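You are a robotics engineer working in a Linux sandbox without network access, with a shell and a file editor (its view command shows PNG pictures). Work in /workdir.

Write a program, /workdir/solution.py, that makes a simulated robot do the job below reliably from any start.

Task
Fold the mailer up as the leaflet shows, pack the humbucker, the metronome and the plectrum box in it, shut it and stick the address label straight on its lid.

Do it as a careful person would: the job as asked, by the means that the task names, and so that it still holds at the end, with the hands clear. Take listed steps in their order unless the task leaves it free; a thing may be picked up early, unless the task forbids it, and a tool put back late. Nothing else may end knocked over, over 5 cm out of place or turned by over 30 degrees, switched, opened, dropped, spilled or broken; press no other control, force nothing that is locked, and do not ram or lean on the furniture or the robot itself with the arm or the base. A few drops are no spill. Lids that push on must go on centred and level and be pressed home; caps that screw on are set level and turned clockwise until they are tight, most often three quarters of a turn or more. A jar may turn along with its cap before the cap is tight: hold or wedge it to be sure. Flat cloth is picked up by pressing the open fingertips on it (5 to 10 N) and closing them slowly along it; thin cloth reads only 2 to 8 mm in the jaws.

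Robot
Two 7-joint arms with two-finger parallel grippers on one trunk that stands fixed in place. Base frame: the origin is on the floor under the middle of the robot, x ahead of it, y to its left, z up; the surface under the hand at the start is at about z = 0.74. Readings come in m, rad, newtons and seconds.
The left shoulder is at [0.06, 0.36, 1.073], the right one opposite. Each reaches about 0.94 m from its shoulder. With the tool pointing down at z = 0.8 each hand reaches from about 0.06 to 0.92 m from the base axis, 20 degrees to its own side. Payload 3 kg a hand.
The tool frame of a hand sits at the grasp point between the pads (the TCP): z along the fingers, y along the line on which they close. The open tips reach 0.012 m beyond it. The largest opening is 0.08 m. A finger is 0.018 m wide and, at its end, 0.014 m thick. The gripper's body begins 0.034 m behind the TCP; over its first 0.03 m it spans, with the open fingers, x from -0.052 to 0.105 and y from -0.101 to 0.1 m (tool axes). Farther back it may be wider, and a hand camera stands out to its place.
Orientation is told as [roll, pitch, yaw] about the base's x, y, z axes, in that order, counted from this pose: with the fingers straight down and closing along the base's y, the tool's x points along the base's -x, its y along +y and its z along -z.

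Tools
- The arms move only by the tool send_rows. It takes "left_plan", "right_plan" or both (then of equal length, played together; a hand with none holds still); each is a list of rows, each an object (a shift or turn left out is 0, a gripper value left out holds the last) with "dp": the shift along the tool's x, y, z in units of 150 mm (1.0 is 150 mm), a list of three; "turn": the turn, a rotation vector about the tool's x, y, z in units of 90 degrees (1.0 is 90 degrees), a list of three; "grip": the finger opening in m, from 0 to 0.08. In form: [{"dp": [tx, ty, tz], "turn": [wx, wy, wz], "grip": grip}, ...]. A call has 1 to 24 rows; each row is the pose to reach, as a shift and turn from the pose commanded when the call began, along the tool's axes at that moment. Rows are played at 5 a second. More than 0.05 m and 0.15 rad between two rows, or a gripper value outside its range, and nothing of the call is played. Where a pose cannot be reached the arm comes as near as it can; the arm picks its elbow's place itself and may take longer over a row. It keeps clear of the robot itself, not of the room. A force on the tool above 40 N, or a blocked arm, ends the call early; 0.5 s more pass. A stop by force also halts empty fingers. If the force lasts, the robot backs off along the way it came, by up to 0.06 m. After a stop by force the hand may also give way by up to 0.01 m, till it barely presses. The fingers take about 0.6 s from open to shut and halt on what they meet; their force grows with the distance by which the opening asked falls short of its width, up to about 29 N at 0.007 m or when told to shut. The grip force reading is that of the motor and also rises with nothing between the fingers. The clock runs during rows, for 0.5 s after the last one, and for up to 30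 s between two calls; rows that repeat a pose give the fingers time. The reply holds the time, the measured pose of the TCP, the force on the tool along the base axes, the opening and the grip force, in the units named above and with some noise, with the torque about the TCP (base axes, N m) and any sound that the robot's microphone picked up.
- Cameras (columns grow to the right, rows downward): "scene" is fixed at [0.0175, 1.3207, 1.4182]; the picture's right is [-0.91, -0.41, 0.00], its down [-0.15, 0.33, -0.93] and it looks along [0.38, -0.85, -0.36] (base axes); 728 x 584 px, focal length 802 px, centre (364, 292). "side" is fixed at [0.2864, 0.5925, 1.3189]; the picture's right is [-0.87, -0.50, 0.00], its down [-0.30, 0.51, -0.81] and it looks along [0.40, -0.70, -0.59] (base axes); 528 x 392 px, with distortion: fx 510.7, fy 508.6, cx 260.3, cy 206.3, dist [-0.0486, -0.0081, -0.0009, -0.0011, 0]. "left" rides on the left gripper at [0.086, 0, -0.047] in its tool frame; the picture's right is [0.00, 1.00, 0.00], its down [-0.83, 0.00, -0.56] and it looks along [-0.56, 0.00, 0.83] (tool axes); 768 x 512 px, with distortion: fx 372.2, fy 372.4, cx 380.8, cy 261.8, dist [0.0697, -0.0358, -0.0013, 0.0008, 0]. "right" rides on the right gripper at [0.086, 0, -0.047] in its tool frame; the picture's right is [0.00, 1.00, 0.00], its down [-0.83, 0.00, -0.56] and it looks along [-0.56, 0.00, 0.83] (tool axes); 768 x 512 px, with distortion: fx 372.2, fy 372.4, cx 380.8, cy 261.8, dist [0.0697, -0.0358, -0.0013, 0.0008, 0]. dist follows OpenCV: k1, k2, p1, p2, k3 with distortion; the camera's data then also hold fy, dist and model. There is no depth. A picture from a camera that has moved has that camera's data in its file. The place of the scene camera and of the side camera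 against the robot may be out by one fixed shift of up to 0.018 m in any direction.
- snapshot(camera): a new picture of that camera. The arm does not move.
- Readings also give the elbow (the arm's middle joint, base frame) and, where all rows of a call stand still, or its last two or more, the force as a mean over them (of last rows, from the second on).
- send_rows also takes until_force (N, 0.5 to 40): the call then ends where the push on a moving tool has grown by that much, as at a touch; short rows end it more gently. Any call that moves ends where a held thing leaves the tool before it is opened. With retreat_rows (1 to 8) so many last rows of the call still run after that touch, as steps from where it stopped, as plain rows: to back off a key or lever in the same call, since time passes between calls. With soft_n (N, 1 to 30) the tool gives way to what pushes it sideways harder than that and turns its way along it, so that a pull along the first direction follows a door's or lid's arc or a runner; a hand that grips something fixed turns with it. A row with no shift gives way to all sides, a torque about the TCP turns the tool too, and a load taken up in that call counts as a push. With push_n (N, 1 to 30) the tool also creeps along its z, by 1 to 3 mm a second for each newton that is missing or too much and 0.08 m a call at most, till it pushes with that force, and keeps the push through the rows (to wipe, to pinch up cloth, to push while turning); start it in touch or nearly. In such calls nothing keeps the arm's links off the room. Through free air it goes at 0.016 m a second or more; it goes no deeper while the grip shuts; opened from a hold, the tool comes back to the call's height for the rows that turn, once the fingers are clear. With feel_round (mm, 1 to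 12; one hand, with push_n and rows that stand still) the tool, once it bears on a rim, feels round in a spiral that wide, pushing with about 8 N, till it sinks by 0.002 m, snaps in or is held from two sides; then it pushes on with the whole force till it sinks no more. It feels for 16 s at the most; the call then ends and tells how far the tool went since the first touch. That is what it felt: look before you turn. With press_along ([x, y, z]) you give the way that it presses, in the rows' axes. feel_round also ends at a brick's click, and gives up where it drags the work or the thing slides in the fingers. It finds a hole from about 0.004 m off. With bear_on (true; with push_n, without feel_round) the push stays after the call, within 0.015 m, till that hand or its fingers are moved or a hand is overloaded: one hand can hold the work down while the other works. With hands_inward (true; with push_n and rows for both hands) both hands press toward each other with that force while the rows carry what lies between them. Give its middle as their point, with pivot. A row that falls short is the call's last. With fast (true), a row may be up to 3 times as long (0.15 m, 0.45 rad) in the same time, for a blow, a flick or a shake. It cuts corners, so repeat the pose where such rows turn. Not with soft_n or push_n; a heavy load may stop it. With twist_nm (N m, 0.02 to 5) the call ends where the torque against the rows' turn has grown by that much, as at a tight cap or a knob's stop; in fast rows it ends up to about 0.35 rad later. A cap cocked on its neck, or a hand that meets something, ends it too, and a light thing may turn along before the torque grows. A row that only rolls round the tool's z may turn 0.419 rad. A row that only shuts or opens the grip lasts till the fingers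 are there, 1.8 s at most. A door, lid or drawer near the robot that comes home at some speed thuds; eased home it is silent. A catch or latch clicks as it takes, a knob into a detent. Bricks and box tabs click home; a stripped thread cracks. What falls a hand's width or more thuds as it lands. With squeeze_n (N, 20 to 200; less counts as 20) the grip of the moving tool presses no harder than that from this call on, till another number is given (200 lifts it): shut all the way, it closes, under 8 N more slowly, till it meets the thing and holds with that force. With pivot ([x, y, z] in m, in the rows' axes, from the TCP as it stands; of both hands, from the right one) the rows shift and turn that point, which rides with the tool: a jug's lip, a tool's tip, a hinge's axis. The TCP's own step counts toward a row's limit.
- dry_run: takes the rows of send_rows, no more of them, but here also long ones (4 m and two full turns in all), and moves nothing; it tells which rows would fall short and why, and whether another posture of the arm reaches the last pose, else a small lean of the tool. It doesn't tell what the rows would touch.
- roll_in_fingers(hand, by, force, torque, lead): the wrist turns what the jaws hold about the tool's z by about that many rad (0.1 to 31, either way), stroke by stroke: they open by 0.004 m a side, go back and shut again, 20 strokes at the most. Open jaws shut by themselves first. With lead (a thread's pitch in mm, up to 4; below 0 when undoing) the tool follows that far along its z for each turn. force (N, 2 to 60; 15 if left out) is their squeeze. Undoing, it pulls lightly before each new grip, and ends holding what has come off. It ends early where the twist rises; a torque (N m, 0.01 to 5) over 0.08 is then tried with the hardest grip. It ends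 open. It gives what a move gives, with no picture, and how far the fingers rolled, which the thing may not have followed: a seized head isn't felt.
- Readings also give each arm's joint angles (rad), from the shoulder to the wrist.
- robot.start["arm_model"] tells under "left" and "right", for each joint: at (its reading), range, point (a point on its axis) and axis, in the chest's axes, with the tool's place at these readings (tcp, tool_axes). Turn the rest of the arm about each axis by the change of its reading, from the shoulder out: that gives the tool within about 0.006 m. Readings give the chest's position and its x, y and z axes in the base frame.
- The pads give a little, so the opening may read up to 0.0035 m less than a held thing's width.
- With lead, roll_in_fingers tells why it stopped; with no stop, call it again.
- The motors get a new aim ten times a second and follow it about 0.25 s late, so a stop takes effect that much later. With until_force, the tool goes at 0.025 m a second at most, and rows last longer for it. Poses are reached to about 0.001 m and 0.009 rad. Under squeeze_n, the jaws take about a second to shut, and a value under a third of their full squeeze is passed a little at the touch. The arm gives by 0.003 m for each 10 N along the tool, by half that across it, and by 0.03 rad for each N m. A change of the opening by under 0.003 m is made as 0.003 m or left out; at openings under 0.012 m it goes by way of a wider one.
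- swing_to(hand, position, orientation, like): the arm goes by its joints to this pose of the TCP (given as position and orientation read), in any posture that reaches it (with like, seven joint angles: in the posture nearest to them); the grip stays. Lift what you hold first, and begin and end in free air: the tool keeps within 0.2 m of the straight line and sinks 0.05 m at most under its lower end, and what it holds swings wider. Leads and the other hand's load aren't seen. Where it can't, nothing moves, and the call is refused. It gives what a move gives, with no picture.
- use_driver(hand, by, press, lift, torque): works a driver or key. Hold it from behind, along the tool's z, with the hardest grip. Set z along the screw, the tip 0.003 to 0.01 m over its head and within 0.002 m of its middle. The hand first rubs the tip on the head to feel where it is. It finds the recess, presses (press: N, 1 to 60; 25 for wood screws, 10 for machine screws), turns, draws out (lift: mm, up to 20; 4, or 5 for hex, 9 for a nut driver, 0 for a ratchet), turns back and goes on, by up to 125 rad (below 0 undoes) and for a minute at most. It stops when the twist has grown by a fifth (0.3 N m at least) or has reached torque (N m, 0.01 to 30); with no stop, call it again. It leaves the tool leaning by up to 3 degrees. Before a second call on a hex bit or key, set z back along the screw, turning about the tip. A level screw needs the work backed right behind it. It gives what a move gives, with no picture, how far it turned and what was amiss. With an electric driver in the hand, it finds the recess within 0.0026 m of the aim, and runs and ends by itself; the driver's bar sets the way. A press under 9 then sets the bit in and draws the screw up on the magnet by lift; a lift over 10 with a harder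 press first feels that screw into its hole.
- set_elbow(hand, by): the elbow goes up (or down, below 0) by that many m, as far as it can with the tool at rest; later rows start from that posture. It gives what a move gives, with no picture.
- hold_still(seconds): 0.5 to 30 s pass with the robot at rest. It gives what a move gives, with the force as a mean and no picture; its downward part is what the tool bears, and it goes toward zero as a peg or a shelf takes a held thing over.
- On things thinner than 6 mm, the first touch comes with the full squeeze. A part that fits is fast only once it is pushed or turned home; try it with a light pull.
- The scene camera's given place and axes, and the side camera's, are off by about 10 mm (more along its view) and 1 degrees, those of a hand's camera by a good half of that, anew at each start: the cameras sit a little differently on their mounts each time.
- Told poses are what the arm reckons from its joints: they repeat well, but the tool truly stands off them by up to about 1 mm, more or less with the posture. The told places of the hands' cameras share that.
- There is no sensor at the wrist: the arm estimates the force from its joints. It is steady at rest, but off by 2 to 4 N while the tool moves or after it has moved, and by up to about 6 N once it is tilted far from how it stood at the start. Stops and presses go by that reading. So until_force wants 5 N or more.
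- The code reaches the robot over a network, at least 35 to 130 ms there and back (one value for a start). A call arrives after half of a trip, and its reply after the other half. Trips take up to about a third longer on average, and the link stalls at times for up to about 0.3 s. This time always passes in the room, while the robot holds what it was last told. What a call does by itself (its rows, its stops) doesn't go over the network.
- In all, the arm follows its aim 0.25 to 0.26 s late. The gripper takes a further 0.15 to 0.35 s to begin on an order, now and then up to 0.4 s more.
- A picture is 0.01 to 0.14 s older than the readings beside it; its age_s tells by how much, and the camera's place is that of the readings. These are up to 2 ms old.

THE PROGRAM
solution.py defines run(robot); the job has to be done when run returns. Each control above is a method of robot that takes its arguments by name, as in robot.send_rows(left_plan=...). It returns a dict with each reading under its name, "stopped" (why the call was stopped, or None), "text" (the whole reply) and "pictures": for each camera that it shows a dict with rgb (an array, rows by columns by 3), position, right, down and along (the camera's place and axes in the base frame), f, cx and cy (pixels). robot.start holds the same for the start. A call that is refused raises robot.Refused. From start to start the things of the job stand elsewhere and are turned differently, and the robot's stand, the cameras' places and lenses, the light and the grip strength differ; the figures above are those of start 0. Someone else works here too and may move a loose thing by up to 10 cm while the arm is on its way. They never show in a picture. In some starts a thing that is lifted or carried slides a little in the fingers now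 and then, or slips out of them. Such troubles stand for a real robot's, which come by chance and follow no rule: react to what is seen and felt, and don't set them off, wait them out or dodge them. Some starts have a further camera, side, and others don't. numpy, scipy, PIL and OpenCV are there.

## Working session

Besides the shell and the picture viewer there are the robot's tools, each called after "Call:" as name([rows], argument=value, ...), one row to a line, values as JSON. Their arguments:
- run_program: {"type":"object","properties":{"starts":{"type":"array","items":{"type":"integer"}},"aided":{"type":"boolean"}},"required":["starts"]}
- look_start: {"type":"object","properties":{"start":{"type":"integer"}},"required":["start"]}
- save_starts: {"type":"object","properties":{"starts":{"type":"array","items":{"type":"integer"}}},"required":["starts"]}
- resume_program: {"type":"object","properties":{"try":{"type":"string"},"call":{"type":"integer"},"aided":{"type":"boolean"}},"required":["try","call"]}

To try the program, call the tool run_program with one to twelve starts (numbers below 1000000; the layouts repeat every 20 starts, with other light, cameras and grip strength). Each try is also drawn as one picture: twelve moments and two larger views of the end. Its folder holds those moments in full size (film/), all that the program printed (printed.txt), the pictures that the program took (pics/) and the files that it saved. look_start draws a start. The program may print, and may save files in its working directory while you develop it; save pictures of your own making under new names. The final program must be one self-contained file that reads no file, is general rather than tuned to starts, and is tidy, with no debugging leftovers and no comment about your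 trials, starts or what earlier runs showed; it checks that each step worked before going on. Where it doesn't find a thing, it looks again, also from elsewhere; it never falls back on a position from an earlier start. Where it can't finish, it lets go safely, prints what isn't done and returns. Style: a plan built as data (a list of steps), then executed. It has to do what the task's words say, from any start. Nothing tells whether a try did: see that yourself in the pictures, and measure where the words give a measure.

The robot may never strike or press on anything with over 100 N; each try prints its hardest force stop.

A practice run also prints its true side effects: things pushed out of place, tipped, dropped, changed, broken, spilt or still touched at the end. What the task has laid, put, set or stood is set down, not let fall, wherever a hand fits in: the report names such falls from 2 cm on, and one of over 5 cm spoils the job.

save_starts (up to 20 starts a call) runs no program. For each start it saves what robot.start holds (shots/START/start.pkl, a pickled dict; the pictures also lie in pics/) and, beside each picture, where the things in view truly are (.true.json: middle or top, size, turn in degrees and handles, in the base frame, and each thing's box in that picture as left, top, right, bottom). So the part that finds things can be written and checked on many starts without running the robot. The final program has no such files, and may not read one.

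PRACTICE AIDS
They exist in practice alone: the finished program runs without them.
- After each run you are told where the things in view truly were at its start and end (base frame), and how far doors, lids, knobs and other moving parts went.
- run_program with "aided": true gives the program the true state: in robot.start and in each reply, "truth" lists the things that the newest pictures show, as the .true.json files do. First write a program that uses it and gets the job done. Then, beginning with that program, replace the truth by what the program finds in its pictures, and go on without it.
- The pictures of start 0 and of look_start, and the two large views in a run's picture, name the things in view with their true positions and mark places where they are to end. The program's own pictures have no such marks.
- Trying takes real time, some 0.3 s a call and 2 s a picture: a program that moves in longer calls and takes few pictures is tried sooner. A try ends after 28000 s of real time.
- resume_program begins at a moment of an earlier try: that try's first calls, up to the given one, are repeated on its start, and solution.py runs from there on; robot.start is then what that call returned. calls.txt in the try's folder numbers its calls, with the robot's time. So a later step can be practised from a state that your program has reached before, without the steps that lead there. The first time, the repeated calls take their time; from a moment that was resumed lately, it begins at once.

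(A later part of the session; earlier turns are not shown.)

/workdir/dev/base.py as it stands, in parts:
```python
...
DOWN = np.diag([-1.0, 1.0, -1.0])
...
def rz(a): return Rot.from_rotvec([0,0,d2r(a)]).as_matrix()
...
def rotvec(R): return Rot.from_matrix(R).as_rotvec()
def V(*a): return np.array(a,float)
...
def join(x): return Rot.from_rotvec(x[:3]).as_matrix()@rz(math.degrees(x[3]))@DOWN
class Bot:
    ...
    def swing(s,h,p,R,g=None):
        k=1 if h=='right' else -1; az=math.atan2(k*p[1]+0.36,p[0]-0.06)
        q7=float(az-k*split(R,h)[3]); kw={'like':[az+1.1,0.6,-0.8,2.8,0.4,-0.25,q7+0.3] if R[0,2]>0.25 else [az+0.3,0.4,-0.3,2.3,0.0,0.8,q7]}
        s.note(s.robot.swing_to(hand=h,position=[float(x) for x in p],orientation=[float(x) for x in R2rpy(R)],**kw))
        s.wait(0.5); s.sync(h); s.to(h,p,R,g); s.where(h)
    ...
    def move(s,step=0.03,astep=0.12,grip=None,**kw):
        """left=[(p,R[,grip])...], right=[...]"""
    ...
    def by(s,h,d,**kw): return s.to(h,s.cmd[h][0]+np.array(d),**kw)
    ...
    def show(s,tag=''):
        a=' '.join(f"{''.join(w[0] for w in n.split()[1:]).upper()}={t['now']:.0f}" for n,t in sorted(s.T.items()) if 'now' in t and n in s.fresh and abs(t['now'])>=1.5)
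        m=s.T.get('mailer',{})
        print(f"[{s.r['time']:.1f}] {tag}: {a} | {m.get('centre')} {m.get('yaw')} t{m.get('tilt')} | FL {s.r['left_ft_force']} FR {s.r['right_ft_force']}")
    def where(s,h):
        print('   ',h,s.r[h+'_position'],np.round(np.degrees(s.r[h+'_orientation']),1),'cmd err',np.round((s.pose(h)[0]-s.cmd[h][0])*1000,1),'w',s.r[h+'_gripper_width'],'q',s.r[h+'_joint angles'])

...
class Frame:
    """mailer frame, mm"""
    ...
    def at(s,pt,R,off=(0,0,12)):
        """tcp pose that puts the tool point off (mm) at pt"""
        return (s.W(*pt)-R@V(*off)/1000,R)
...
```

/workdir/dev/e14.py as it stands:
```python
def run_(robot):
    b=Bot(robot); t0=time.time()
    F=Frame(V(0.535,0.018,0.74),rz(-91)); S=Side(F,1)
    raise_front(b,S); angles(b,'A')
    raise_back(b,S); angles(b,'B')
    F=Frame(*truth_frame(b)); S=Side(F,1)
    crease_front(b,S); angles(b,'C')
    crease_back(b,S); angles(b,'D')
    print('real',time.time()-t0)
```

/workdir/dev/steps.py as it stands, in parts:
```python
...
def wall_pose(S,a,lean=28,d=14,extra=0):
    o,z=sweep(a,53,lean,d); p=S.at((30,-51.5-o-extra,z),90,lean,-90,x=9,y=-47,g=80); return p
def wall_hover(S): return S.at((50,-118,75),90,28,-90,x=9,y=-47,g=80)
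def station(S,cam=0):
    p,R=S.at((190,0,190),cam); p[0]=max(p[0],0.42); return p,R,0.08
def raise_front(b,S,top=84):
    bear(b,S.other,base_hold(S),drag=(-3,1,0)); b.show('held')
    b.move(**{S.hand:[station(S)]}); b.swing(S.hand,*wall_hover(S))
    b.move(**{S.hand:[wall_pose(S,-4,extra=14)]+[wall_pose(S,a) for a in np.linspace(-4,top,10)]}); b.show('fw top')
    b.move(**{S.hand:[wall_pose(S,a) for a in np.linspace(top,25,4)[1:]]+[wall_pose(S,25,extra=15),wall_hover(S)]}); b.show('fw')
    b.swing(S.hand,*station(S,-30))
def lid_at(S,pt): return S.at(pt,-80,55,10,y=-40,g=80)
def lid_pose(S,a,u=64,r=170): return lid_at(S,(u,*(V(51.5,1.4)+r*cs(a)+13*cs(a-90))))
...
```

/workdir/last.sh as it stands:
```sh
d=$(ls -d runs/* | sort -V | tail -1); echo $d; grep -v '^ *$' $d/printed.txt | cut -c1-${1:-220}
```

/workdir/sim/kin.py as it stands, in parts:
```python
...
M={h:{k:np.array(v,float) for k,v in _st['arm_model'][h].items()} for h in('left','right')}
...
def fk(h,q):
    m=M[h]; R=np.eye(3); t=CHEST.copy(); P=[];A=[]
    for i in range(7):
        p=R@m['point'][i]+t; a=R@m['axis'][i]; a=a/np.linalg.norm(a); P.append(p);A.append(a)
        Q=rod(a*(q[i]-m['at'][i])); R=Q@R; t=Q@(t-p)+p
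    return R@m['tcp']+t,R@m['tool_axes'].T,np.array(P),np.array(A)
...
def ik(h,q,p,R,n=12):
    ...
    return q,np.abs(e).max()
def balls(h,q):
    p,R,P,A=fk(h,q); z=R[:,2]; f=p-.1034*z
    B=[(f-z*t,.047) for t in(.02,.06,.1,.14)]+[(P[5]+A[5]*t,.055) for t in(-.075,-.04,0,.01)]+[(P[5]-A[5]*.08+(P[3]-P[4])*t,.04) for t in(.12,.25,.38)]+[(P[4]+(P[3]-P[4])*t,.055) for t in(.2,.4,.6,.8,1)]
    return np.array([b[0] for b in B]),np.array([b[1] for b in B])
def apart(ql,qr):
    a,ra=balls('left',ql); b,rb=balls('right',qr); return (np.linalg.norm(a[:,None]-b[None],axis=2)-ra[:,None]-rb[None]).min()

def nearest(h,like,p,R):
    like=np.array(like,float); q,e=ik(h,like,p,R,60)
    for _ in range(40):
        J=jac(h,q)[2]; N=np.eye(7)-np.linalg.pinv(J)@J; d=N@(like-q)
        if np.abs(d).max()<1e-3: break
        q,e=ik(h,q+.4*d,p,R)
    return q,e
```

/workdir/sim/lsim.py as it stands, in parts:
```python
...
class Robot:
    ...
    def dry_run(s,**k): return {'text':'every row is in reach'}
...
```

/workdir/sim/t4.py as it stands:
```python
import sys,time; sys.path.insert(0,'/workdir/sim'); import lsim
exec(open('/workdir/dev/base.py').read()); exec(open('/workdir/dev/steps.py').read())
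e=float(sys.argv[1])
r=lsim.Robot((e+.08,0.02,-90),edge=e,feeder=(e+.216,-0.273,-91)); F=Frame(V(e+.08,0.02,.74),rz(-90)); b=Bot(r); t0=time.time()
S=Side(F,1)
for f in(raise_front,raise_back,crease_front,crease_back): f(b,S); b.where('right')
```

```bash
cd /workdir; python3 - <<'E'
s=open('dev/steps.py').read()
s=s.replace("b.move(**{S.hand:[station(S)]}); b.swing(S.hand,*wall_hover(S))","b.swing(S.hand,*station(S)); b.move(**{S.hand:[wall_turn(S),wall_hover(S)]})")
s=s.replace("    b.swing(S.hand,*wall_hover(S))\n","    b.move(**{S.hand:[wall_turn(S),wall_hover(S)]})\n")
s=s.replace("    b.swing(S.hand,*station(S,-30))\n","    b.move(**{S.hand:[wall_turn(S),station(S)]}); b.swing(S.hand,*station(S))\n")
s=s.replace("def wall_hover(S): return S.at((50,-118,75),90,28,-90,x=9,y=-47,g=80)","def wall_hover(S): return S.at((40,-115,70),90,28,-90,x=9,y=-47,g=80)\ndef wall_turn(S): return S.at((110,-60,90),90,g=80)")
s=s.replace("p,R=S.at((190,0,190),cam); p[0]=max(p[0],0.42)","p,R=S.at((190,0,150),cam); p[0]=max(p[0],0.40)")
s=s.replace("b.show('fw top')","b.show('fw top'); b.where(S.hand)")
open('dev/steps.py','w').write(s)
E
python3 sim/t4.py 0.26 > /tmp/a.txt & python3 sim/t4.py 0.46 > /tmp/b.txt; wait; cut -c1-170 /tmp/a.txt;  grep -E '!!|\?\?|right|>>' /tmp/b.txt | cut -c1-170; cat dev/base.py dev/steps.py dev/e14.py > solution.py
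```

```text
[5.0] held:  | [0.34, 0.02, 0.7414] -90.0 t0 | FL [6.5, -2.6, 22.5] FR [0.0, 0.0, 0.0]
    right [0.3999, -0.1699, 0.902] [-0.   0.  90.1] cmd err [-0.1  0.1  0. ] w 0.08 q [0.774, -0.153, -0.28, 2.755, -0.083, 0.535, -1.003]
   ?? t=14.5 {'apart': -0.017}
[14.5] fw top: FW=79 RFE=5 | [0.34, 0.0201, 0.7414] -89.9 t0 | FL [4.1, -1.6, 22.5] FR [-6.6, -0.4, 0.7]
    right [0.2671, -0.0573, 0.7867] [  -0.2   27.6 -178.5] cmd err [-2.4 -0.3  0.3] w 0.08 q [1.075, 0.232, -0.106, 2.686, -1.733, 0.38, -0.478]
   ?? t=16.2 {'apart': -0.017}
[16.2] fw: FW=38 | [0.34, 0.0201, 0.7414] -89.9 t0 | FL [3.8, -1.4, 22.6] FR [0.0, 0.0, 0.0]
    right [0.4, -0.17, 0.902] [-0. -0. 90.] cmd err [0. 0. 0.] w 0.08 q [0.774, -0.153, -0.28, 2.755, -0.083, 0.535, -1.002]
    right [0.4, -0.17, 0.902] [-0. -0. 90.] cmd err [0. 0. 0.] w 0.08 q [0.774, -0.153, -0.28, 2.755, -0.083, 0.535, -1.002]
[28.5] lever: FW=29 | [0.3385, 0.0201, 0.7526] -89.9 t12 | FL [-0.6, 0.0, 1.2] FR [0.0, 0.0, 0.0]
[31.4] propped: FW=38 | [0.3389, 0.0201, 0.7516] -89.9 t11 | FL [0.0, 0.0, 0.0] FR [0.1, -0.0, -0.2]
[34.3] held: BW=13 FW=38 L=8 | [0.34, 0.0201, 0.7415] -89.9 t0 | FL [2.8, -0.0, 22.3] FR [0.0, -0.3, -1.3]
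[35.7] bw top: BW=63 FW=38 L=12 TF=2 | [0.34, 0.0201, 0.7414] -89.9 t0 | FL [2.8, 0.1, 21.2] FR [1.2, 0.0, -1.0]
[42.0] bw: BW=27 FW=38 L=3 | [0.3399, 0.02, 0.7414] -89.9 t0 | FL [1.8, -0.2, 22.6] FR [0.0, 0.0, 0.0]
    right [0.3996, -0.1703, 0.9018] [-0.1  0.4 90.6] cmd err [-0.4 -0.3 -0.2] w 0.08 q [0.791, -0.154, -0.298, 2.755, -0.088, 0.536, -0.998]
   ?? t=49.3 {'apart': -0.021}
[50.0] fw top: BW=27 FW=136 L=3 | [0.3403, 0.02, 0.7414] -89.7 t0 | FL [1.6, 1.0, 21.7] FR [-4.4, -0.1, 5.3]
    right [0.3026, -0.057, 0.7753] [  -0.2   28.4 -179.9] cmd err [-1.7  0.   1.9] w 0.08 q [1.043, 0.314, -0.156, 2.604, -1.823, 0.341, -0.454]
   ?? t=51.6 {'apart': -0.016}
[51.6] fw: BW=27 FW=76 L=3 | [0.3403, 0.02, 0.7414] -89.7 t0 | FL [1.5, -0.3, 22.6] FR [0.0, 0.0, 0.0]
    right [0.4, -0.17, 0.902] [-0. -0. 90.] cmd err [0. 0. 0.] w 0.08 q [0.774, -0.153, -0.28, 2.755, -0.083, 0.535, -1.002]
    right [0.4, -0.17, 0.902] [-0. -0. 90.] cmd err [0. 0. 0.] w 0.08 q [0.774, -0.153, -0.28, 2.755, -0.083, 0.535, -1.002]
[64.1] held: BW=27 FW=76 L=3 | [0.3402, 0.02, 0.7415] -89.7 t0 | FL [-0.0, -0.9, 21.6] FR [0.0, 0.0, 0.0]
[72.9] bw top: BW=131 FW=76 L=30 TF=2 | [0.3376, 0.0199, 0.7415] -90.5 t0 | FL [-0.5, -0.0, 21.0] FR [0.4, 0.1, 1.2]
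[75.1] bw: BW=77 FW=76 L=15 | [0.3376, 0.02, 0.7414] -90.5 t0 | FL [-0.3, -0.2, 21.5] FR [0.0, 0.0, 0.0]
   ?? t=78.4 {'left q4': 2.95}
[78.4] free: BW=77 FW=76 L=15 | [0.3376, 0.0199, 0.7414] -90.5 t0 | FL [0.0, 0.0, 0.0] FR [0.0, 0.0, 0.0]
    right [0.3998, -0.1704, 0.9018] [-0.1  0.4 90.6] cmd err [-0.2 -0.4 -0.2] w 0.08 q [0.745, -0.152, -0.249, 2.755, -0.074, 0.535, -1.009]
    right [0.54, -0.1699, 0.9019] [-0.   0.  90.1] cmd err [ 0.   0.1 -0.1] w 0.08 q [0.667, 0.178, -0.286, 2.339, 0.084, 0.633, -1.255]
    right [0.4672, -0.0572, 0.7866] [  -0.2   27.6 -178.5] cmd err [-2.3 -0.2  0.2] w 0.08 q [1.491, 0.69, -0.9, 2.421, -0.966, -0.211, -1.339]
    right [0.54, -0.17, 0.902] [-0. -0. 90.] cmd err [0. 0. 0.] w 0.08 q [0.667, 0.178, -0.286, 2.339, 0.084, 0.633, -1.254]
    right [0.54, -0.17, 0.902] [-0. -0. 90.] cmd err [0. 0. 0.] w 0.08 q [0.667, 0.178, -0.286, 2.339, 0.084, 0.633, -1.254]
    right [0.5394, -0.1703, 0.9018] [-0.1  0.4 90.6] cmd err [-0.6 -0.3 -0.2] w 0.08 q [0.675, 0.178, -0.294, 2.339, 0.087, 0.633, -1.255]
    right [0.5026, -0.057, 0.7753] [  -0.2   28.4 -179.9] cmd err [-1.7  0.   1.9] w 0.08 q [1.333, 0.726, -0.796, 2.323, -0.948, -0.196, -1.397]
    right [0.54, -0.17, 0.902] [-0. -0. 90.] cmd err [0. 0. 0.] w 0.08 q [0.667, 0.178, -0.286, 2.339, 0.084, 0.633, -1.254]
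    right [0.54, -0.17, 0.902] [-0. -0. 90.] cmd err [0. 0. 0.] w 0.08 q [0.667, 0.178, -0.286, 2.339, 0.084, 0.633, -1.254]
    right [0.5396, -0.1704, 0.9018] [-0.1  0.4 90.6] cmd err [-0.4 -0.4 -0.2] w 0.08 q [0.647, 0.177, -0.266, 2.339, 0.078, 0.633, -1.249]
```

```bash
cd /workdir; sed -i 's/p=S.at((30,-51.5-o-extra,z)/p=S.at((45,-51.5-o-extra,z)/; s/S.at((40,-115,70)/S.at((50,-115,70)/' dev/steps.py;  cat dev/base.py dev/steps.py dev/e14.py > solution.py
```

```text
(no output)
```

Call:
resume_program(try="020_start1", call=10, aided=true)

```text
start 1: the program ran to its end; ended at 25 s after 7 calls; force stops 0; side effects: po mailer is still touched; po mailer left side is still touched; picture: runs/025_start1/film.png
truly, at the start (base frame, m): mailer middle [0.521, -0.018, 0.741], turned -91.0 degrees; humbucker middle [0.586, 0.333, 0.75], turned 125.0 degrees; mailer inside top [0.525, -0.018, 0.743], turned -91.0 degrees; metronome middle [0.635, 0.217, 0.749], turned 26.0 degrees; plectrum box middle [0.737, 0.342, 0.749], turned 141.0 degrees; address label middle [0.647, -0.33, 0.816], turned -109.0 degrees; power lead middle [0.575, 0.472, 0.742]; power plug middle [0.687, 0.451, 0.745], turned 90.0 degrees; power plug middle [0.687, 0.493, 0.745], turned 90.0 degrees; patch lead middle [0.573, 0.558, 0.743]; patch plug middle [0.694, 0.537, 0.746], turned 90.0 degrees; mailer right back ear middle [0.594, -0.137, 0.741], turned to 0.0 degrees (shut 90.0, open 0.0); mailer right wall top middle [0.517, -0.172, 0.741], turned to 0.0 degrees (shut 90.0, open 0.0); mailer right inner wall middle [0.516, -0.201, 0.741], turned to 0.0 degrees (shut 90.0, open 0.0); mailer right lid wing middle [0.673, -0.128, 0.741], turned to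 0.0 degrees (shut 90.0, open 0.0); patch plug middle [0.694, 0.579, 0.746], turned 90.0 degrees
truly, at the end (base frame, m): mailer middle [0.535, 0.018, 0.741], turned -91.0 degrees; humbucker middle [0.586, 0.333, 0.75], turned 125.0 degrees; mailer inside top [0.539, 0.018, 0.743], turned -91.0 degrees; metronome middle [0.635, 0.218, 0.749], turned 26.0 degrees; plectrum box middle [0.737, 0.342, 0.749], turned 141.0 degrees; address label middle [0.647, -0.33, 0.816], turned -109.0 degrees; mailer left outer wall middle [0.537, 0.143, 0.741], turned to 0.0 degrees (shut 90.0, open 0.0); mailer front wall middle [0.457, 0.019, 0.742], turned to 0.0 degrees (shut 90.0, open 0.0); mailer left front ear middle [0.46, 0.136, 0.742], turned to 0.0 degrees (shut 90.0, open 0.0); mailer back wall middle [0.613, 0.016, 0.741], turned to 0.0 degrees (shut 90.0, open 0.0); mailer left wall top middle [0.537, 0.172, 0.742], turned to 0.0 degrees (shut 90.0, open 0.0); mailer left back ear middle [0.613, 0.134, 0.741], turned to 0.0 degrees (shut 90.0, open 0.0); mailer right front ear middle [0.457, -0.098, 0.742], turned to 0.0 degrees (shut 90.0, open 0.0); mailer right outer wall middle [0.533, -0.107, 0.742], turned to 0.0 degrees (shut 90.0, open 0.0); mailer right wall top middle [0.533, -0.137, 0.742], turned to 0.1 degrees (shut 90.0, open 0.0); mailer left inner wall middle [0.538, 0.201, 0.742], turned to 0.0 degrees (shut 90.0, open 0.0)
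truly, parts that move: mailer right back ear turns from 90 (shut) to 0 (open) degrees: 0 at the start, 0 to 0 on the way, 0 at the end; mailer right wall top turns from 90 (shut) to 0 (open) degrees: 0 at the start, 0 to 0.1 on the way, 0.1 at the end; mailer right inner wall turns from 90 (shut) to 0 (open) degrees: 0 at the start, 0 to 0 on the way, -0 at the end; mailer right lid wing turns from 90 (shut) to 0 (open) degrees: 0 at the start, 0 to 0 on the way, 0 at the end; mailer right front ear turns from 90 (shut) to 0 (open) degrees: -0 at the start, -0 to -0 on the way, 0 at the end; mailer left back ear turns from 90 (shut) to 0 (open) degrees: 0 at the start, 0 to 0 on the way, 0 at the end; mailer left wall top turns from 90 (shut) to 0 (open) degrees: 0 at the start, 0 to 0 on the way, 0 at the end; mailer left inner wall turns from 90 (shut) to 0 (open) degrees: 0 at the start, 0 to 0 on the way, 0 at the end
```

```bash
cd /workdir; ./last.sh
```

```text
runs/025_start1
[17.0] held:  | [0.535, 0.018, 0.741] -91.0 t0 | FL [-2.4, 1.1, 17.1] FR [-0.5, 1.7, 0.0]
    right [0.5318, -0.1717, 0.9025] [ 0.  -0.2 89.1] cmd err [0.1 0.3 0.5] w 0.0796 q [0.84, 0.169, -0.456, 2.367, 0.131, 0.627, -1.271]
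   >> ['right hand out of reach, approached as far as the arm can: row 11 (row 11: the arm would meet the other arm; short by 0.009 m and 0.122 rad)']
    left [0.5281, 0.0703, 0.7574] [ 0.1 21.7 -1.2] cmd err [ 3.  -0.8  8.1] w 0.0781 q [0.37, 0.696, 0.145, 1.902, 0.098, 0.89, 0.401]
    right [0.4907, -0.1148, 0.8601] [ -0.5   0.  152.5] cmd err [ 86.  -38.1  43.7] w 0.0796 q [0.745, 0.225, -0.218, 2.419, 0.11, 0.497, -2.225]
[25.2] abort:  | [0.535, 0.018, 0.741] -91.0 t0 | FL [-2.3, 1.2, 17.1] FR [-0.7, 0.9, -0.9]
```

```bash
cd /workdir; python3 - <<'E'
s=open('sim/kin.py').read()
a=s.index("def balls("); b=s.index("def nearest(")
s=s[:a]+'''def balls(h,q):
    p,R,P,A=fk(h,q); z=R[:,2]; f=p-.1034*z; u=(P[3]-P[4]); u=A[4]*np.sign(A[4]@u); w=A[5]; o=P[6]-P[5]; o-=z*(o@z)
    B=[('w',f-z*t,.046) for t in(.02,.06,.1,.145)]+[('l6',P[5]+w*t,.048) for t in(-.01,.0)]+[('l6',P[5]+o*.5,.048)]
    B+=[('bulge',P[5]-w*t,.05) for t in(.05,.08)]+[('bulge',P[5]-w*a+u*t,r) for a,t,r in((.09,.05,.04),(.085,.1,.037),(.06,.15,.04),(.02,.2,.055),(0,.25,.06),(0,.31,.06))]+[('elbow',P[3],.08)]
    B+=[('hand',p+R@np.array([0,y,-.066]),.036) for y in(-.068,-.034,0,.034,.068)]+[('cam',p+R@np.array([.094,0,-.058]),.02)]
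    return [b[0] for b in B],np.array([b[1] for b in B]),np.array([b[2] for b in B])
def apart(ql,qr,names=False):
    n,a,ra=balls('left',ql); _,b,rb=balls('right',qr); D=np.linalg.norm(a[:,None]-b[None],axis=2)-ra[:,None]-rb[None]; D[-6:,-6:]=1
    i,j=np.unravel_index(D.argmin(),D.shape); return (round(float(D.min()),3),n[i],n[j]) if names else D.min()
'''+s[b:]
open('sim/kin.py','w').write(s)
E
cat > sim/t6.py <<'E'
import sys,time; sys.path.insert(0,'/workdir/sim'); import kin
exec(open('/workdir/dev/base.py').read()); exec(open('/workdir/dev/steps.py').read())
print(kin.apart([0.368, 0.696, 0.145, 1.904, 0.098, 0.883, 0.407],[1.515, 0.77, -0.592, 2.135, 2.182, -0.122, 2.019],1))
print(kin.apart([0.37, 0.696, 0.145, 1.902, 0.098, 0.89, 0.401],[0.745, 0.225, -0.218, 2.419, 0.11, 0.497, -2.225],1))
F=Frame(V(0.5,0.0,0.74),rz(-90))
for (A,B,dv,dz,row,sh) in [((-90,0,0),(-90,0,0),0,0,17,11),((0,0,0),(-90,0,0),0,0,16,6),((-90,0,0),(180,0,0),0,0,16,9),((0,0,0),(180,0,0),0,0,17,11),((0,20,0),(-90,0,0),0,0,20,12),
   ((-90,0,0),(-90,0,0),50,0,18,12),((-90,0,0),(-90,0,0),100,0,21,11),((-90,0,0),(-90,0,0),-100,0,16,11),((-90,0,0),(-90,0,0),0,100,12,9),((0,20,0),(-90,0,0),80,0,23,8),((0,20,0),(-90,0,0),30,30,19,12),((0,20,0),(180,20,180),0,0,23,0),((-90,20,0),(-90,20,180),0,0,23,0)]:
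    qr=kin.ik('right',kin.M['right']['at'],V(.5,-.25,.95),DOWN,50)[0]; ql=kin.ik('left',kin.M['left']['at'],V(.5,.25,.95),DOWN,50)[0]
    qr=kin.ik('right',qr,*F.at((75,0,60),F.R(*A)),50)[0]
    for u in np.linspace(-200,-200+12*(row-1)-sh,8): ql=kin.ik('left',ql,*F.at((u,dv,60+dz),F.R(*B)),50)[0]
    print(A,B,dv,dz,kin.apart(ql,qr,1))
E
python3 sim/t6.py
```

```text
(0.059, 'bulge', 'w')
(0.024, 'bulge', 'hand')
(-90, 0, 0) (-90, 0, 0) 0 0 (-0.019, 'w', 'hand')
(0, 0, 0) (-90, 0, 0) 0 0 (-0.016, 'hand', 'w')
(-90, 0, 0) (180, 0, 0) 0 0 (-0.014, 'w', 'hand')
(0, 0, 0) (180, 0, 0) 0 0 (0.002, 'w', 'w')
(0, 20, 0) (-90, 0, 0) 0 0 (-0.02, 'hand', 'w')
(-90, 0, 0) (-90, 0, 0) 50 0 (-0.004, 'w', 'hand')
(-90, 0, 0) (-90, 0, 0) 100 0 (-0.047, 'bulge', 'w')
(-90, 0, 0) (-90, 0, 0) -100 0 (0.039, 'w', 'hand')
(-90, 0, 0) (-90, 0, 0) 0 100 (0.002, 'hand', 'w')
(0, 20, 0) (-90, 0, 0) 80 0 (-0.004, 'w', 'hand')
(0, 20, 0) (-90, 0, 0) 30 30 (-0.021, 'hand', 'w')
(0, 20, 0) (180, 20, 180) 0 0 (0.007, 'bulge', 'l6')
(-90, 20, 0) (-90, 20, 180) 0 0 (-0.045, 'hand', 'w')
```

```bash
cd /workdir; sed -i 's/w=A\[5\]; o=/w=-A[5]; o=/' sim/kin.py; python3 sim/t6.py
```

```text
(0.048, 'l6', 'bulge')
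(0.06, 'w', 'hand')
(-90, 0, 0) (-90, 0, 0) 0 0 (-0.019, 'w', 'hand')
(0, 0, 0) (-90, 0, 0) 0 0 (-0.016, 'hand', 'w')
(-90, 0, 0) (180, 0, 0) 0 0 (-0.014, 'w', 'hand')
(0, 0, 0) (180, 0, 0) 0 0 (0.002, 'w', 'w')
(0, 20, 0) (-90, 0, 0) 0 0 (-0.02, 'hand', 'w')
(-90, 0, 0) (-90, 0, 0) 50 0 (-0.004, 'w', 'hand')
(-90, 0, 0) (-90, 0, 0) 100 0 (0.007, 'l6', 'w')
(-90, 0, 0) (-90, 0, 0) -100 0 (0.005, 'w', 'bulge')
(-90, 0, 0) (-90, 0, 0) 0 100 (0.002, 'hand', 'w')
(0, 20, 0) (-90, 0, 0) 80 0 (-0.004, 'w', 'hand')
(0, 20, 0) (-90, 0, 0) 30 30 (-0.021, 'hand', 'w')
(0, 20, 0) (180, 20, 180) 0 0 (0.007, 'l6', 'bulge')
(-90, 20, 0) (-90, 20, 180) 0 0 (-0.045, 'hand', 'w')
```

```bash
cd /workdir; cat > dev/e16.py <<'E'
def run_(robot):
    b=Bot(robot); t0=time.time()
    F=Frame(V(0.53,0.0,0.80),rz(-90)); b.where=lambda h: None
    def rows(h,pl):
        p0,R0=b.cmd[h]
        return [{'dp':[float(x) for x in R0.T@(p-p0)/0.15],'turn':[float(x) for x in rotvec(R0.T@R)/(math.pi/2)]} for p,R in pl]
    b.by('left',[0,0.05,0.12]); b.by('right',[0,-0.05,0.12])
    for A,Bs in [((-90,22,90),[((90,0,0),-40,100),((0,0,0),-40,100),((0,0,0),0,0),((90,28,-90),-60,40),((-90,0,0),100,20),((0,15,0),0,20)]),
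                 ((180,15,180),[((0,0,0),0,0),((-90,0,0),60,0),((-90,0,0),-60,0),((0,0,0),0,100),((-90,26,-95),80,0)])]:
        b.swing('left',*F.at((-52,0,10),F.R(*A)))
        for B,dv,dz in Bs:
            b.swing('right',*F.at((250,dv,10+dz),F.R(*B)))
            L=[F.at((u,dv,10+dz),F.R(*B)) for u in np.arange(240,-45,-12)]
            t1=robot.dry_run(right_plan=rows('right',L))['text']; t2=robot.dry_run(right_plan=rows('right',L),left_plan=[{}]*len(L))['text']
            import re
            f=lambda t:(re.findall(r'row (\d+): the arm would meet',t) or [t[:60]])[0]
            print('CASE',A,B,dv,dz,'single',f(t1),'dual',f(t2),'QL',b.r['left_joint angles'],'QR',b.r['right_joint angles'])
    print('real',time.time()-t0)
E
cat dev/base.py dev/steps.py dev/e16.py > solution.py
```

```text
(no output)
```

Call:
resume_program(try="020_start1", call=10, aided=true)

```text
start 1: the program ran to its end; ended at 77 s after 63 calls; force stops 0; side effects: none; picture: runs/026_start1/film.png
truly, at the start (base frame, m): mailer middle [0.521, -0.018, 0.741], turned -91.0 degrees; humbucker middle [0.586, 0.333, 0.75], turned 125.0 degrees; mailer inside top [0.525, -0.018, 0.743], turned -91.0 degrees; metronome middle [0.635, 0.217, 0.749], turned 26.0 degrees; plectrum box middle [0.737, 0.342, 0.749], turned 141.0 degrees; address label middle [0.647, -0.33, 0.816], turned -109.0 degrees; power lead middle [0.575, 0.472, 0.742]; power plug middle [0.687, 0.451, 0.745], turned 90.0 degrees; power plug middle [0.687, 0.493, 0.745], turned 90.0 degrees; patch lead middle [0.573, 0.558, 0.743]; patch plug middle [0.694, 0.537, 0.746], turned 90.0 degrees; mailer right back ear middle [0.594, -0.137, 0.741], turned to 0.0 degrees (shut 90.0,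 open 0.0); mailer right wall top middle [0.517, -0.172, 0.741], turned to 0.0 degrees (shut 90.0, open 0.0); mailer right inner wall middle [0.516, -0.201, 0.741], turned to 0.0 degrees (shut 90.0, open 0.0); mailer right lid wing middle [0.673, -0.128, 0.741], turned to 0.0 degrees (shut 90.0, open 0.0); patch plug middle [0.694, 0.579, 0.746], turned 90.0 degrees
truly, at the end (base frame, m): mailer middle [0.535, 0.018, 0.742], turned -91.0 degrees; humbucker middle [0.586, 0.333, 0.75], turned 125.0 degrees; mailer inside top [0.539, 0.018, 0.743], turned -91.0 degrees; metronome middle [0.635, 0.218, 0.749], turned 26.0 degrees; plectrum box middle [0.737, 0.342, 0.749], turned 141.0 degrees; address label middle [0.647, -0.33, 0.816], turned -109.0 degrees; mailer front wall middle [0.457, 0.019, 0.742], turned to 0.0 degrees (shut 90.0, open 0.0); mailer left outer wall middle [0.537, 0.143, 0.742], turned to -0.0 degrees (shut 90.0, open 0.0); mailer back wall middle [0.613, 0.016, 0.742], turned to -0.0 degrees (shut 90.0, open 0.0); mailer left front ear middle [0.46, 0.136, 0.742], turned to 0.0 degrees (shut 90.0, open 0.0); mailer right inner wall middle [0.532, -0.166, 0.742], turned to -0.0 degrees (shut 90.0, open 0.0); mailer left back ear middle [0.613, 0.134, 0.742], turned to 0.0 degrees (shut 90.0, open 0.0); mailer left wall top middle [0.537, 0.172, 0.742], turned to 0.0 degrees (shut 90.0, open 0.0); label feeder middle [0.697, -0.347, 0.777], turned -109.0 degrees; mailer right wall top middle [0.533, -0.137, 0.742], turned to 0.1 degrees (shut 90.0, open 0.0); mailer left inner wall middle [0.538, 0.201, 0.742], turned to 0.0 degrees (shut 90.0, open 0.0)
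truly, parts that move: mailer right back ear turns from 90 (shut) to 0 (open) degrees: 0 at the start, 0 to 0 on the way, 0 at the end; mailer right wall top turns from 90 (shut) to 0 (open) degrees: 0 at the start, 0 to 0.1 on the way, 0.1 at the end; mailer right inner wall turns from 90 (shut) to 0 (open) degrees: 0 at the start, 0 to 0 on the way, -0 at the end; mailer right lid wing turns from 90 (shut) to 0 (open) degrees: 0 at the start, 0 to 0 on the way, 0 at the end; mailer right front ear turns from 90 (shut) to 0 (open) degrees: -0 at the start, -0 to -0 on the way, -0 at the end; mailer left back ear turns from 90 (shut) to 0 (open) degrees: 0 at the start, 0 to 0 on the way, 0 at the end; mailer left wall top turns from 90 (shut) to 0 (open) degrees: 0 at the start, 0 to 0 on the way, 0 at the end; mailer left inner wall turns from 90 (shut) to 0 (open) degrees: 0 at the start, 0 to 0 on the way, 0 at the end
```

```bash
cd /workdir; ./last.sh
```

```text
runs/026_start1
CASE (-90, 22, 90) (90, 0, 0) -40 100 single 11 dual 11 QL [0.459, 0.593, 0.07, 1.866, 0.176, 1.03, 0.405] QR [0.349, -0.058, -0.099, 2.574, -0.007, 0.623, -2.885]
CASE (-90, 22, 90) (0, 0, 0) -40 100 single 15 dual 15 QL [0.459, 0.593, 0.07, 1.866, 0.176, 1.03, 0.405] QR [0.286, -0.054, -0.035, 2.574, -0.005, 0.623, -1.318]
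CASE (-90, 22, 90) (0, 0, 0) 0 0 single 14 dual 14 QL [0.459, 0.592, 0.07, 1.869, 0.176, 1.028, 0.405] QR [0.688, 0.325, -0.412, 2.445, 0.333, 0.412, -1.583]
CASE (-90, 22, 90) (90, 28, -90) -60 40 single every row is in reach dual every row is in reach QL [0.459, 0.592, 0.07, 1.869, 0.176, 1.028, 0.405] QR [1.222, 0.194, -0.845, 2.901, 0.131, -0.34, -2.854]
CASE (-90, 22, 90) (-90, 0, 0) 100 20 single 15 dual 15 QL [0.459, 0.592, 0.07, 1.869, 0.176, 1.028, 0.405] QR [0.398, 0.456, -0.204, 2.105, 0.164, 0.595, 0.077]
CASE (-90, 22, 90) (0, 15, 0) 0 20 single 19 dual 19 QL [0.459, 0.592, 0.07, 1.869, 0.176, 1.028, 0.405] QR [0.066, 0.243, 0.136, 2.463, 0.543, 0.443, -1.864]
CASE (180, 15, 180) (0, 0, 0) 0 0 single 21 dual 21 QL [0.389, 0.436, 0.178, 2.251, 0.435, 0.347, -1.426] QR [0.698, 0.33, -0.421, 2.44, 0.339, 0.419, -1.581]
CASE (180, 15, 180) (-90, 0, 0) 60 0 single 22 dual 22 QL [0.389, 0.436, 0.178, 2.251, 0.435, 0.347, -1.426] QR [0.546, 0.435, -0.319, 2.239, 0.276, 0.504, 0.01]
CASE (180, 15, 180) (-90, 0, 0) -60 0 single 17 dual 17 QL [0.389, 0.436, 0.178, 2.251, 0.435, 0.347, -1.426] QR [1.011, 0.25, -0.661, 2.62, 0.452, 0.36, -0.065]
CASE (180, 15, 180) (0, 0, 0) 0 100 single 19 dual 19 QL [0.389, 0.436, 0.178, 2.251, 0.435, 0.347, -1.426] QR [0.787, 0.054, -0.553, 2.443, 0.056, 0.654, -1.381]
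CASE (180, 15, 180) (-90, 26, -95) 80 0 single 19 dual 19 QL [0.389, 0.436, 0.178, 2.251, 0.435, 0.347, -1.426] QR [0.614, 0.485, -0.419, 2.426, -0.218, -0.164, 0.506]
real 49.860270261764526
```

```bash
cd /workdir; cat > sim/t6.py <<'E'
import sys,time,re; sys.path.insert(0,'/workdir/sim'); import kin
exec(open('/workdir/dev/base.py').read()); exec(open('/workdir/dev/steps.py').read())
def classes(ql,qr):
    n,a,ra=kin.balls('left',ql); _,b,rb=kin.balls('right',qr); D=np.linalg.norm(a[:,None]-b[None],axis=2)-ra[:,None]-rb[None]; o={}
    for i,x in enumerate(n):
        for j,y in enumerate(n): o[x+'-'+y]=min(o.get(x+'-'+y,1),D[i,j])
    return ' '.join(f'{k}:{v*1000:.0f}' for k,v in sorted(o.items(),key=lambda t:t[1])[:8])
print(classes([0.368, 0.696, 0.145, 1.904, 0.098, 0.883, 0.407],[1.515, 0.77, -0.592, 2.135, 2.182, -0.122, 2.019]))
print(classes([0.37, 0.696, 0.145, 1.902, 0.098, 0.89, 0.401],[0.745, 0.225, -0.218, 2.419, 0.11, 0.497, -2.225]))
F=Frame(V(0.53,0.0,0.80),rz(-90))
for l in open('/workdir/runs/026_start1/printed.txt'):
    m=re.match(r'CASE (\(.*?\)) (\(.*?\)) (\S+) (\S+) single (\S+).*QL (\[.*?\]) QR (\[.*?\])',l)
    if not m: continue
    A,B,dv,dz,row,ql,qr=[eval(x) if x!='every' else 24.5 for x in m.groups()]
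    for u in np.linspace(250,240-12*(row-1.5),8): qr=kin.ik('right',qr,*F.at((u,dv,10+dz),F.R(*B)),50)[0]
    print(A,B,dv,dz,u,classes(ql,qr))
E
python3 sim/t6.py
```

```text
cam-hand:10 hand-cam:37 hand-hand:43 l6-bulge:48 w-hand:68 w-cam:68 cam-w:81 cam-bulge:82
hand-hand:54 w-hand:60 l6-hand:69 cam-hand:106 l6-w:123 bulge-hand:126 w-w:127 hand-w:130
(-90, 22, 90) (90, 0, 0) -40 100 126.0 hand-hand:61 w-hand:70 l6-hand:75 cam-hand:80 hand-cam:93 w-cam:112 l6-w:120 bulge-hand:122
(-90, 22, 90) (0, 0, 0) -40 100 78.0 hand-hand:50 w-hand:54 l6-hand:70 l6-w:77 w-w:90 cam-hand:96 hand-w:106 cam-w:122
(-90, 22, 90) (0, 0, 0) 0 0 90.0 hand-hand:3 hand-w:20 w-w:59 w-hand:69 l6-w:72 l6-bulge:75 cam-bulge:88 cam-hand:88
(-90, 22, 90) (90, 28, -90) -60 40 -36.0 cam-hand:-15 w-cam:0 cam-w:22 l6-cam:29 hand-cam:29 cam-cam:30 hand-hand:60 bulge-cam:61
(-90, 22, 90) (-90, 0, 0) 100 20 78.0 w-hand:2 hand-hand:3 hand-cam:13 l6-bulge:23 w-bulge:38 w-w:38 hand-w:44 w-l6:57
(-90, 22, 90) (0, 15, 0) 0 20 30.0 hand-hand:-30 hand-w:15 w-hand:26 w-w:38 cam-hand:47 l6-w:60 l6-bulge:64 hand-cam:71
(180, 15, 180) (0, 0, 0) 0 0 6.0 l6-bulge:-2 w-w:1 hand-hand:6 hand-w:16 w-hand:25 l6-w:34 w-bulge:42 w-l6:43
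(180, 15, 180) (-90, 0, 0) 60 0 -6.0 hand-hand:-63 l6-bulge:-22 w-bulge:-9 w-hand:-0 hand-w:7 w-w:9 hand-cam:10 w-l6:28
(180, 15, 180) (-90, 0, 0) -60 0 54.0 hand-hand:-14 w-hand:27 l6-bulge:52 hand-w:57 w-w:61 l6-w:75 l6-hand:83 l6-l6:93
(180, 15, 180) (0, 0, 0) 0 100 30.0 w-hand:44 w-w:48 l6-w:59 l6-hand:64 l6-bulge:70 hand-hand:72 w-bulge:84 w-l6:93
(180, 15, 180) (-90, 26, -95) 80 0 30.0 hand-hand:-37 w-hand:10 w-w:21 hand-w:26 l6-w:43 hand-bulge:46 hand-cam:58 w-l6:61
```

```bash
cd /workdir; sed -i 's/S.at((110,-60,90),90,g=80)/S.at((170,-70,100),90,g=80)/' dev/steps.py;  cat dev/base.py dev/steps.py dev/e14.py > solution.py; python3 sim/t4.py 0.26 > /tmp/a.txt & python3 sim/t4.py 0.46 > /tmp/b.txt; wait; grep -E '!!|\?\?|>>' /tmp/a.txt /tmp/b.txt | cut -c1-170
```

```text
/tmp/a.txt:   ?? t=11.7 {'elbow y': -0.428, 'right q4': 2.94}
/tmp/a.txt:   ?? t=20.3 {'right q4': 2.95, 'elbow y': -0.449}
/tmp/a.txt:   ?? t=22.0 {'elbow y': -0.417}
/tmp/a.txt:   ?? t=46.0 {'elbow y': -0.429, 'right q4': 2.94}
/tmp/a.txt:   ?? t=55.7 {'right q4': 2.95, 'elbow y': -0.45}
/tmp/a.txt:   ?? t=57.4 {'elbow y': -0.418}
/tmp/a.txt:   ?? t=78.4 {'left q4': 2.95}
/tmp/b.txt:   ?? t=14.1 {'right q6': -0.48}
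```

Call:
resume_program(try="020_start1", call=10, aided=true)

```text
start 1: the program ran to its end; ended at 140 s after 47 calls; force stops 0; side effects: none; picture: runs/027_start1/film.png
truly, at the start (base frame, m): mailer middle [0.521, -0.018, 0.741], turned -91.0 degrees; humbucker middle [0.586, 0.333, 0.75], turned 125.0 degrees; mailer inside top [0.525, -0.018, 0.743], turned -91.0 degrees; metronome middle [0.635, 0.217, 0.749], turned 26.0 degrees; plectrum box middle [0.737, 0.342, 0.749], turned 141.0 degrees; address label middle [0.647, -0.33, 0.816], turned -109.0 degrees; power lead middle [0.575, 0.472, 0.742]; power plug middle [0.687, 0.451, 0.745], turned 90.0 degrees; power plug middle [0.687, 0.493, 0.745], turned 90.0 degrees; patch lead middle [0.573, 0.558, 0.743]; patch plug middle [0.694, 0.537, 0.746], turned 90.0 degrees; mailer right back ear middle [0.594, -0.137, 0.741], turned to 0.0 degrees (shut 90.0, open 0.0); mailer right wall top middle [0.517, -0.172, 0.741], turned to 0.0 degrees (shut 90.0, open 0.0); mailer right inner wall middle [0.516, -0.201, 0.741], turned to 0.0 degrees (shut 90.0, open 0.0); mailer right lid wing middle [0.673, -0.128, 0.741], turned to 0.0 degrees (shut 90.0, open 0.0); patch plug middle [0.694, 0.579, 0.746], turned 90.0 degrees
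truly, at the end (base frame, m): mailer middle [0.546, 0.017, 0.742], turned -85.0 degrees; humbucker middle [0.586, 0.333, 0.75], turned 125.0 degrees; mailer inside top [0.55, 0.018, 0.743], turned -85.0 degrees; metronome middle [0.635, 0.218, 0.749], turned 26.0 degrees; plectrum box middle [0.737, 0.342, 0.749], turned 141.0 degrees; address label middle [0.647, -0.33, 0.816], turned -109.0 degrees; mailer left inner wall middle [0.531, 0.201, 0.742], turned to 0.3 degrees (shut 90.0, open 0.0); mailer left wall top middle [0.534, 0.172, 0.742], turned to -0.3 degrees (shut 90.0, open 0.0); mailer left outer wall middle [0.536, 0.142, 0.742], turned to -0.0 degrees (shut 90.0, open 0.0); mailer left front ear middle [0.479, 0.129, 0.766], turned to 0.0 degrees (shut 90.0, open 0.0); mailer left back ear middle [0.613, 0.14, 0.742], turned to 0.2 degrees (shut 90.0, open 0.0); mailer right front ear middle [0.498, -0.104, 0.766], turned to 0.4 degrees (shut 90.0, open 0.0); mailer right inner wall middle [0.561, -0.166, 0.742], turned to -0.0 degrees (shut 90.0, open 0.0); mailer right wall top middle [0.559, -0.137, 0.742], turned to 0.1 degrees (shut 90.0, open 0.0); mailer right outer wall middle [0.556, -0.107, 0.742], turned to 0.1 degrees (shut 90.0, open 0.0); mailer right back ear middle [0.632, -0.093, 0.742], turned to 0.0 degrees (shut 90.0, open 0.0)
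truly, parts that move: mailer right back ear turns from 90 (shut) to 0 (open) degrees: 0 at the start, 0 to 0 on the way, 0 at the end; mailer right wall top turns from 90 (shut) to 0 (open) degrees: 0 at the start, 0 to 0.1 on the way, 0.1 at the end; mailer right inner wall turns from 90 (shut) to 0 (open) degrees: 0 at the start, 0 to 0 on the way, -0 at the end; mailer right lid wing turns from 90 (shut) to 0 (open) degrees: 0 at the start, 0 to 0 on the way, 0 at the end; mailer right front ear turns from 90 (shut) to 0 (open) degrees: -0 at the start, -0 to 0.5 on the way, 0.4 at the end; mailer left back ear turns from 90 (shut) to 0 (open) degrees: 0 at the start, 0 to 0.2 on the way, 0.2 at the end; mailer left wall top turns from 90 (shut) to 0 (open) degrees: 0 at the start, -0.3 to 0 on the way, -0.3 at the end; mailer left inner wall turns from 90 (shut) to 0 (open) degrees: 0 at the start, 0 to 0.3 on the way, 0.3 at the end
```

```bash
cd /workdir; ./last.sh
```

```text
runs/027_start1
[17.0] held:  | [0.535, 0.018, 0.741] -91.0 t0 | FL [-2.2, 1.5, 16.4] FR [-1.2, 1.7, 0.3]
    right [0.5321, -0.1711, 0.9025] [ 0.   0.2 89. ] cmd err [0.4 0.9 0.5] w 0.0796 q [0.827, 0.169, -0.44, 2.363, 0.115, 0.628, -1.255]
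[30.0] fw top: FW=69 | [0.541, 0.017, 0.741] -88.0 t0 | FL [-0.3, 0.3, 15.9] FR [-5.5, 0.3, -2.4]
    right [0.4622, -0.0724, 0.7861] [  0.5  27.8 179.8] cmd err [-0.7  0.4 -0.3] w 0.0796 q [1.52, 0.674, -0.894, 2.515, -0.681, -0.232, -1.606]
[31.9] fw: FW=32 | [0.541, 0.017, 0.741] -88.0 t0 | FL [0.1, 0.8, 15.5] FR [0.6, 1.0, 0.7]
    right [0.5314, -0.1722, 0.9024] [ 0.  -0.3 89.3] cmd err [-0.3 -0.2  0.4] w 0.0796 q [0.85, 0.168, -0.464, 2.368, 0.136, 0.627, -1.278]
[39.0] A: FW=32 | [0.541, 0.017, 0.741] -88.0 t0 | FL [0.3, -0.1, 16.1] FR [0.1, 0.4, -1.7]
[45.5] lever: FW=20 | [0.541, 0.018, 0.744] -88.0 t3 | FL [0.2, 1.4, 2.6] FR [-0.8, 0.5, -0.7]
[49.2] propped: FW=24 | [0.541, 0.018, 0.742] -88.0 t0 | FL [1.6, 0.6, 1.4] FR [-1.4, -0.3, -0.7]
[52.6] held: FW=24 | [0.541, 0.018, 0.741] -88.0 t0 | FL [-5.0, 5.7, 19.9] FR [-1.1, -0.2, -0.9]
[54.5] bw top: FW=24 | [0.541, 0.018, 0.741] -88.0 t0 | FL [-4.7, 6.1, 20.5] FR [-1.3, 0.6, -0.1]
[61.5] bw: FW=24 | [0.541, 0.018, 0.741] -88.0 t0 | FL [-4.8, 5.5, 20.7] FR [-0.2, -0.4, -0.4]
[61.5] B: FW=24 | [0.541, 0.018, 0.741] -88.0 t0 | FL [-4.8, 5.5, 20.7] FR [-0.2, -0.4, -0.4]
[82.8] fw top: FW=127 | [0.547, 0.017, 0.741] -85.0 t0 | FL [1.6, 2.6, 16.1] FR [-5.1, 0.9, 6.5]
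    right [0.508, -0.0747, 0.7762] [  -0.7   28.  -177.6] cmd err [-1.   0.6  2.8] w 0.0796 q [1.292, 0.696, -0.733, 2.424, -0.527, -0.271, -1.873]
[84.8] fw: FW=75 | [0.547, 0.017, 0.741] -85.0 t0 | FL [0.7, 3.1, 17.5] FR [0.2, -0.4, 0.5]
    right [0.5484, -0.1722, 0.9022] [ 0.   0.  92.3] cmd err [-0.1 -0.3  0.2] w 0.0796 q [0.855, 0.213, -0.482, 2.311, 0.162, 0.646, -1.358]
[92.8] C: FW=75 | [0.547, 0.017, 0.741] -85.0 t0 | FL [0.5, 2.7, 16.6] FR [0.1, -0.3, 0.8]
[99.8] held:  | [0.546, 0.017, 0.742] -85.0 t0 | FL [-5.7, 1.8, 20.6] FR [-0.3, 0.0, -1.1]
[133.8] bw top: FW=75 | [0.546, 0.017, 0.742] -85.0 t0 | FL [-4.8, 1.8, 20.2] FR [-0.6, 0.0, -1.2]
[136.4] bw: FW=75 | [0.546, 0.017, 0.742] -85.0 t0 | FL [-4.5, 2.5, 20.5] FR [-2.5, 0.2, -1.5]
[140.0] free:  | [0.546, 0.017, 0.742] -85.0 t0 | FL [1.3, 2.2, 1.5] FR [1.3, 0.3, -0.6]
[140.0] D:  | [0.546, 0.017, 0.742] -85.0 t0 | FL [1.3, 2.2, 1.5] FR [1.3, 0.3, -0.6]
real 143.1984269618988
```

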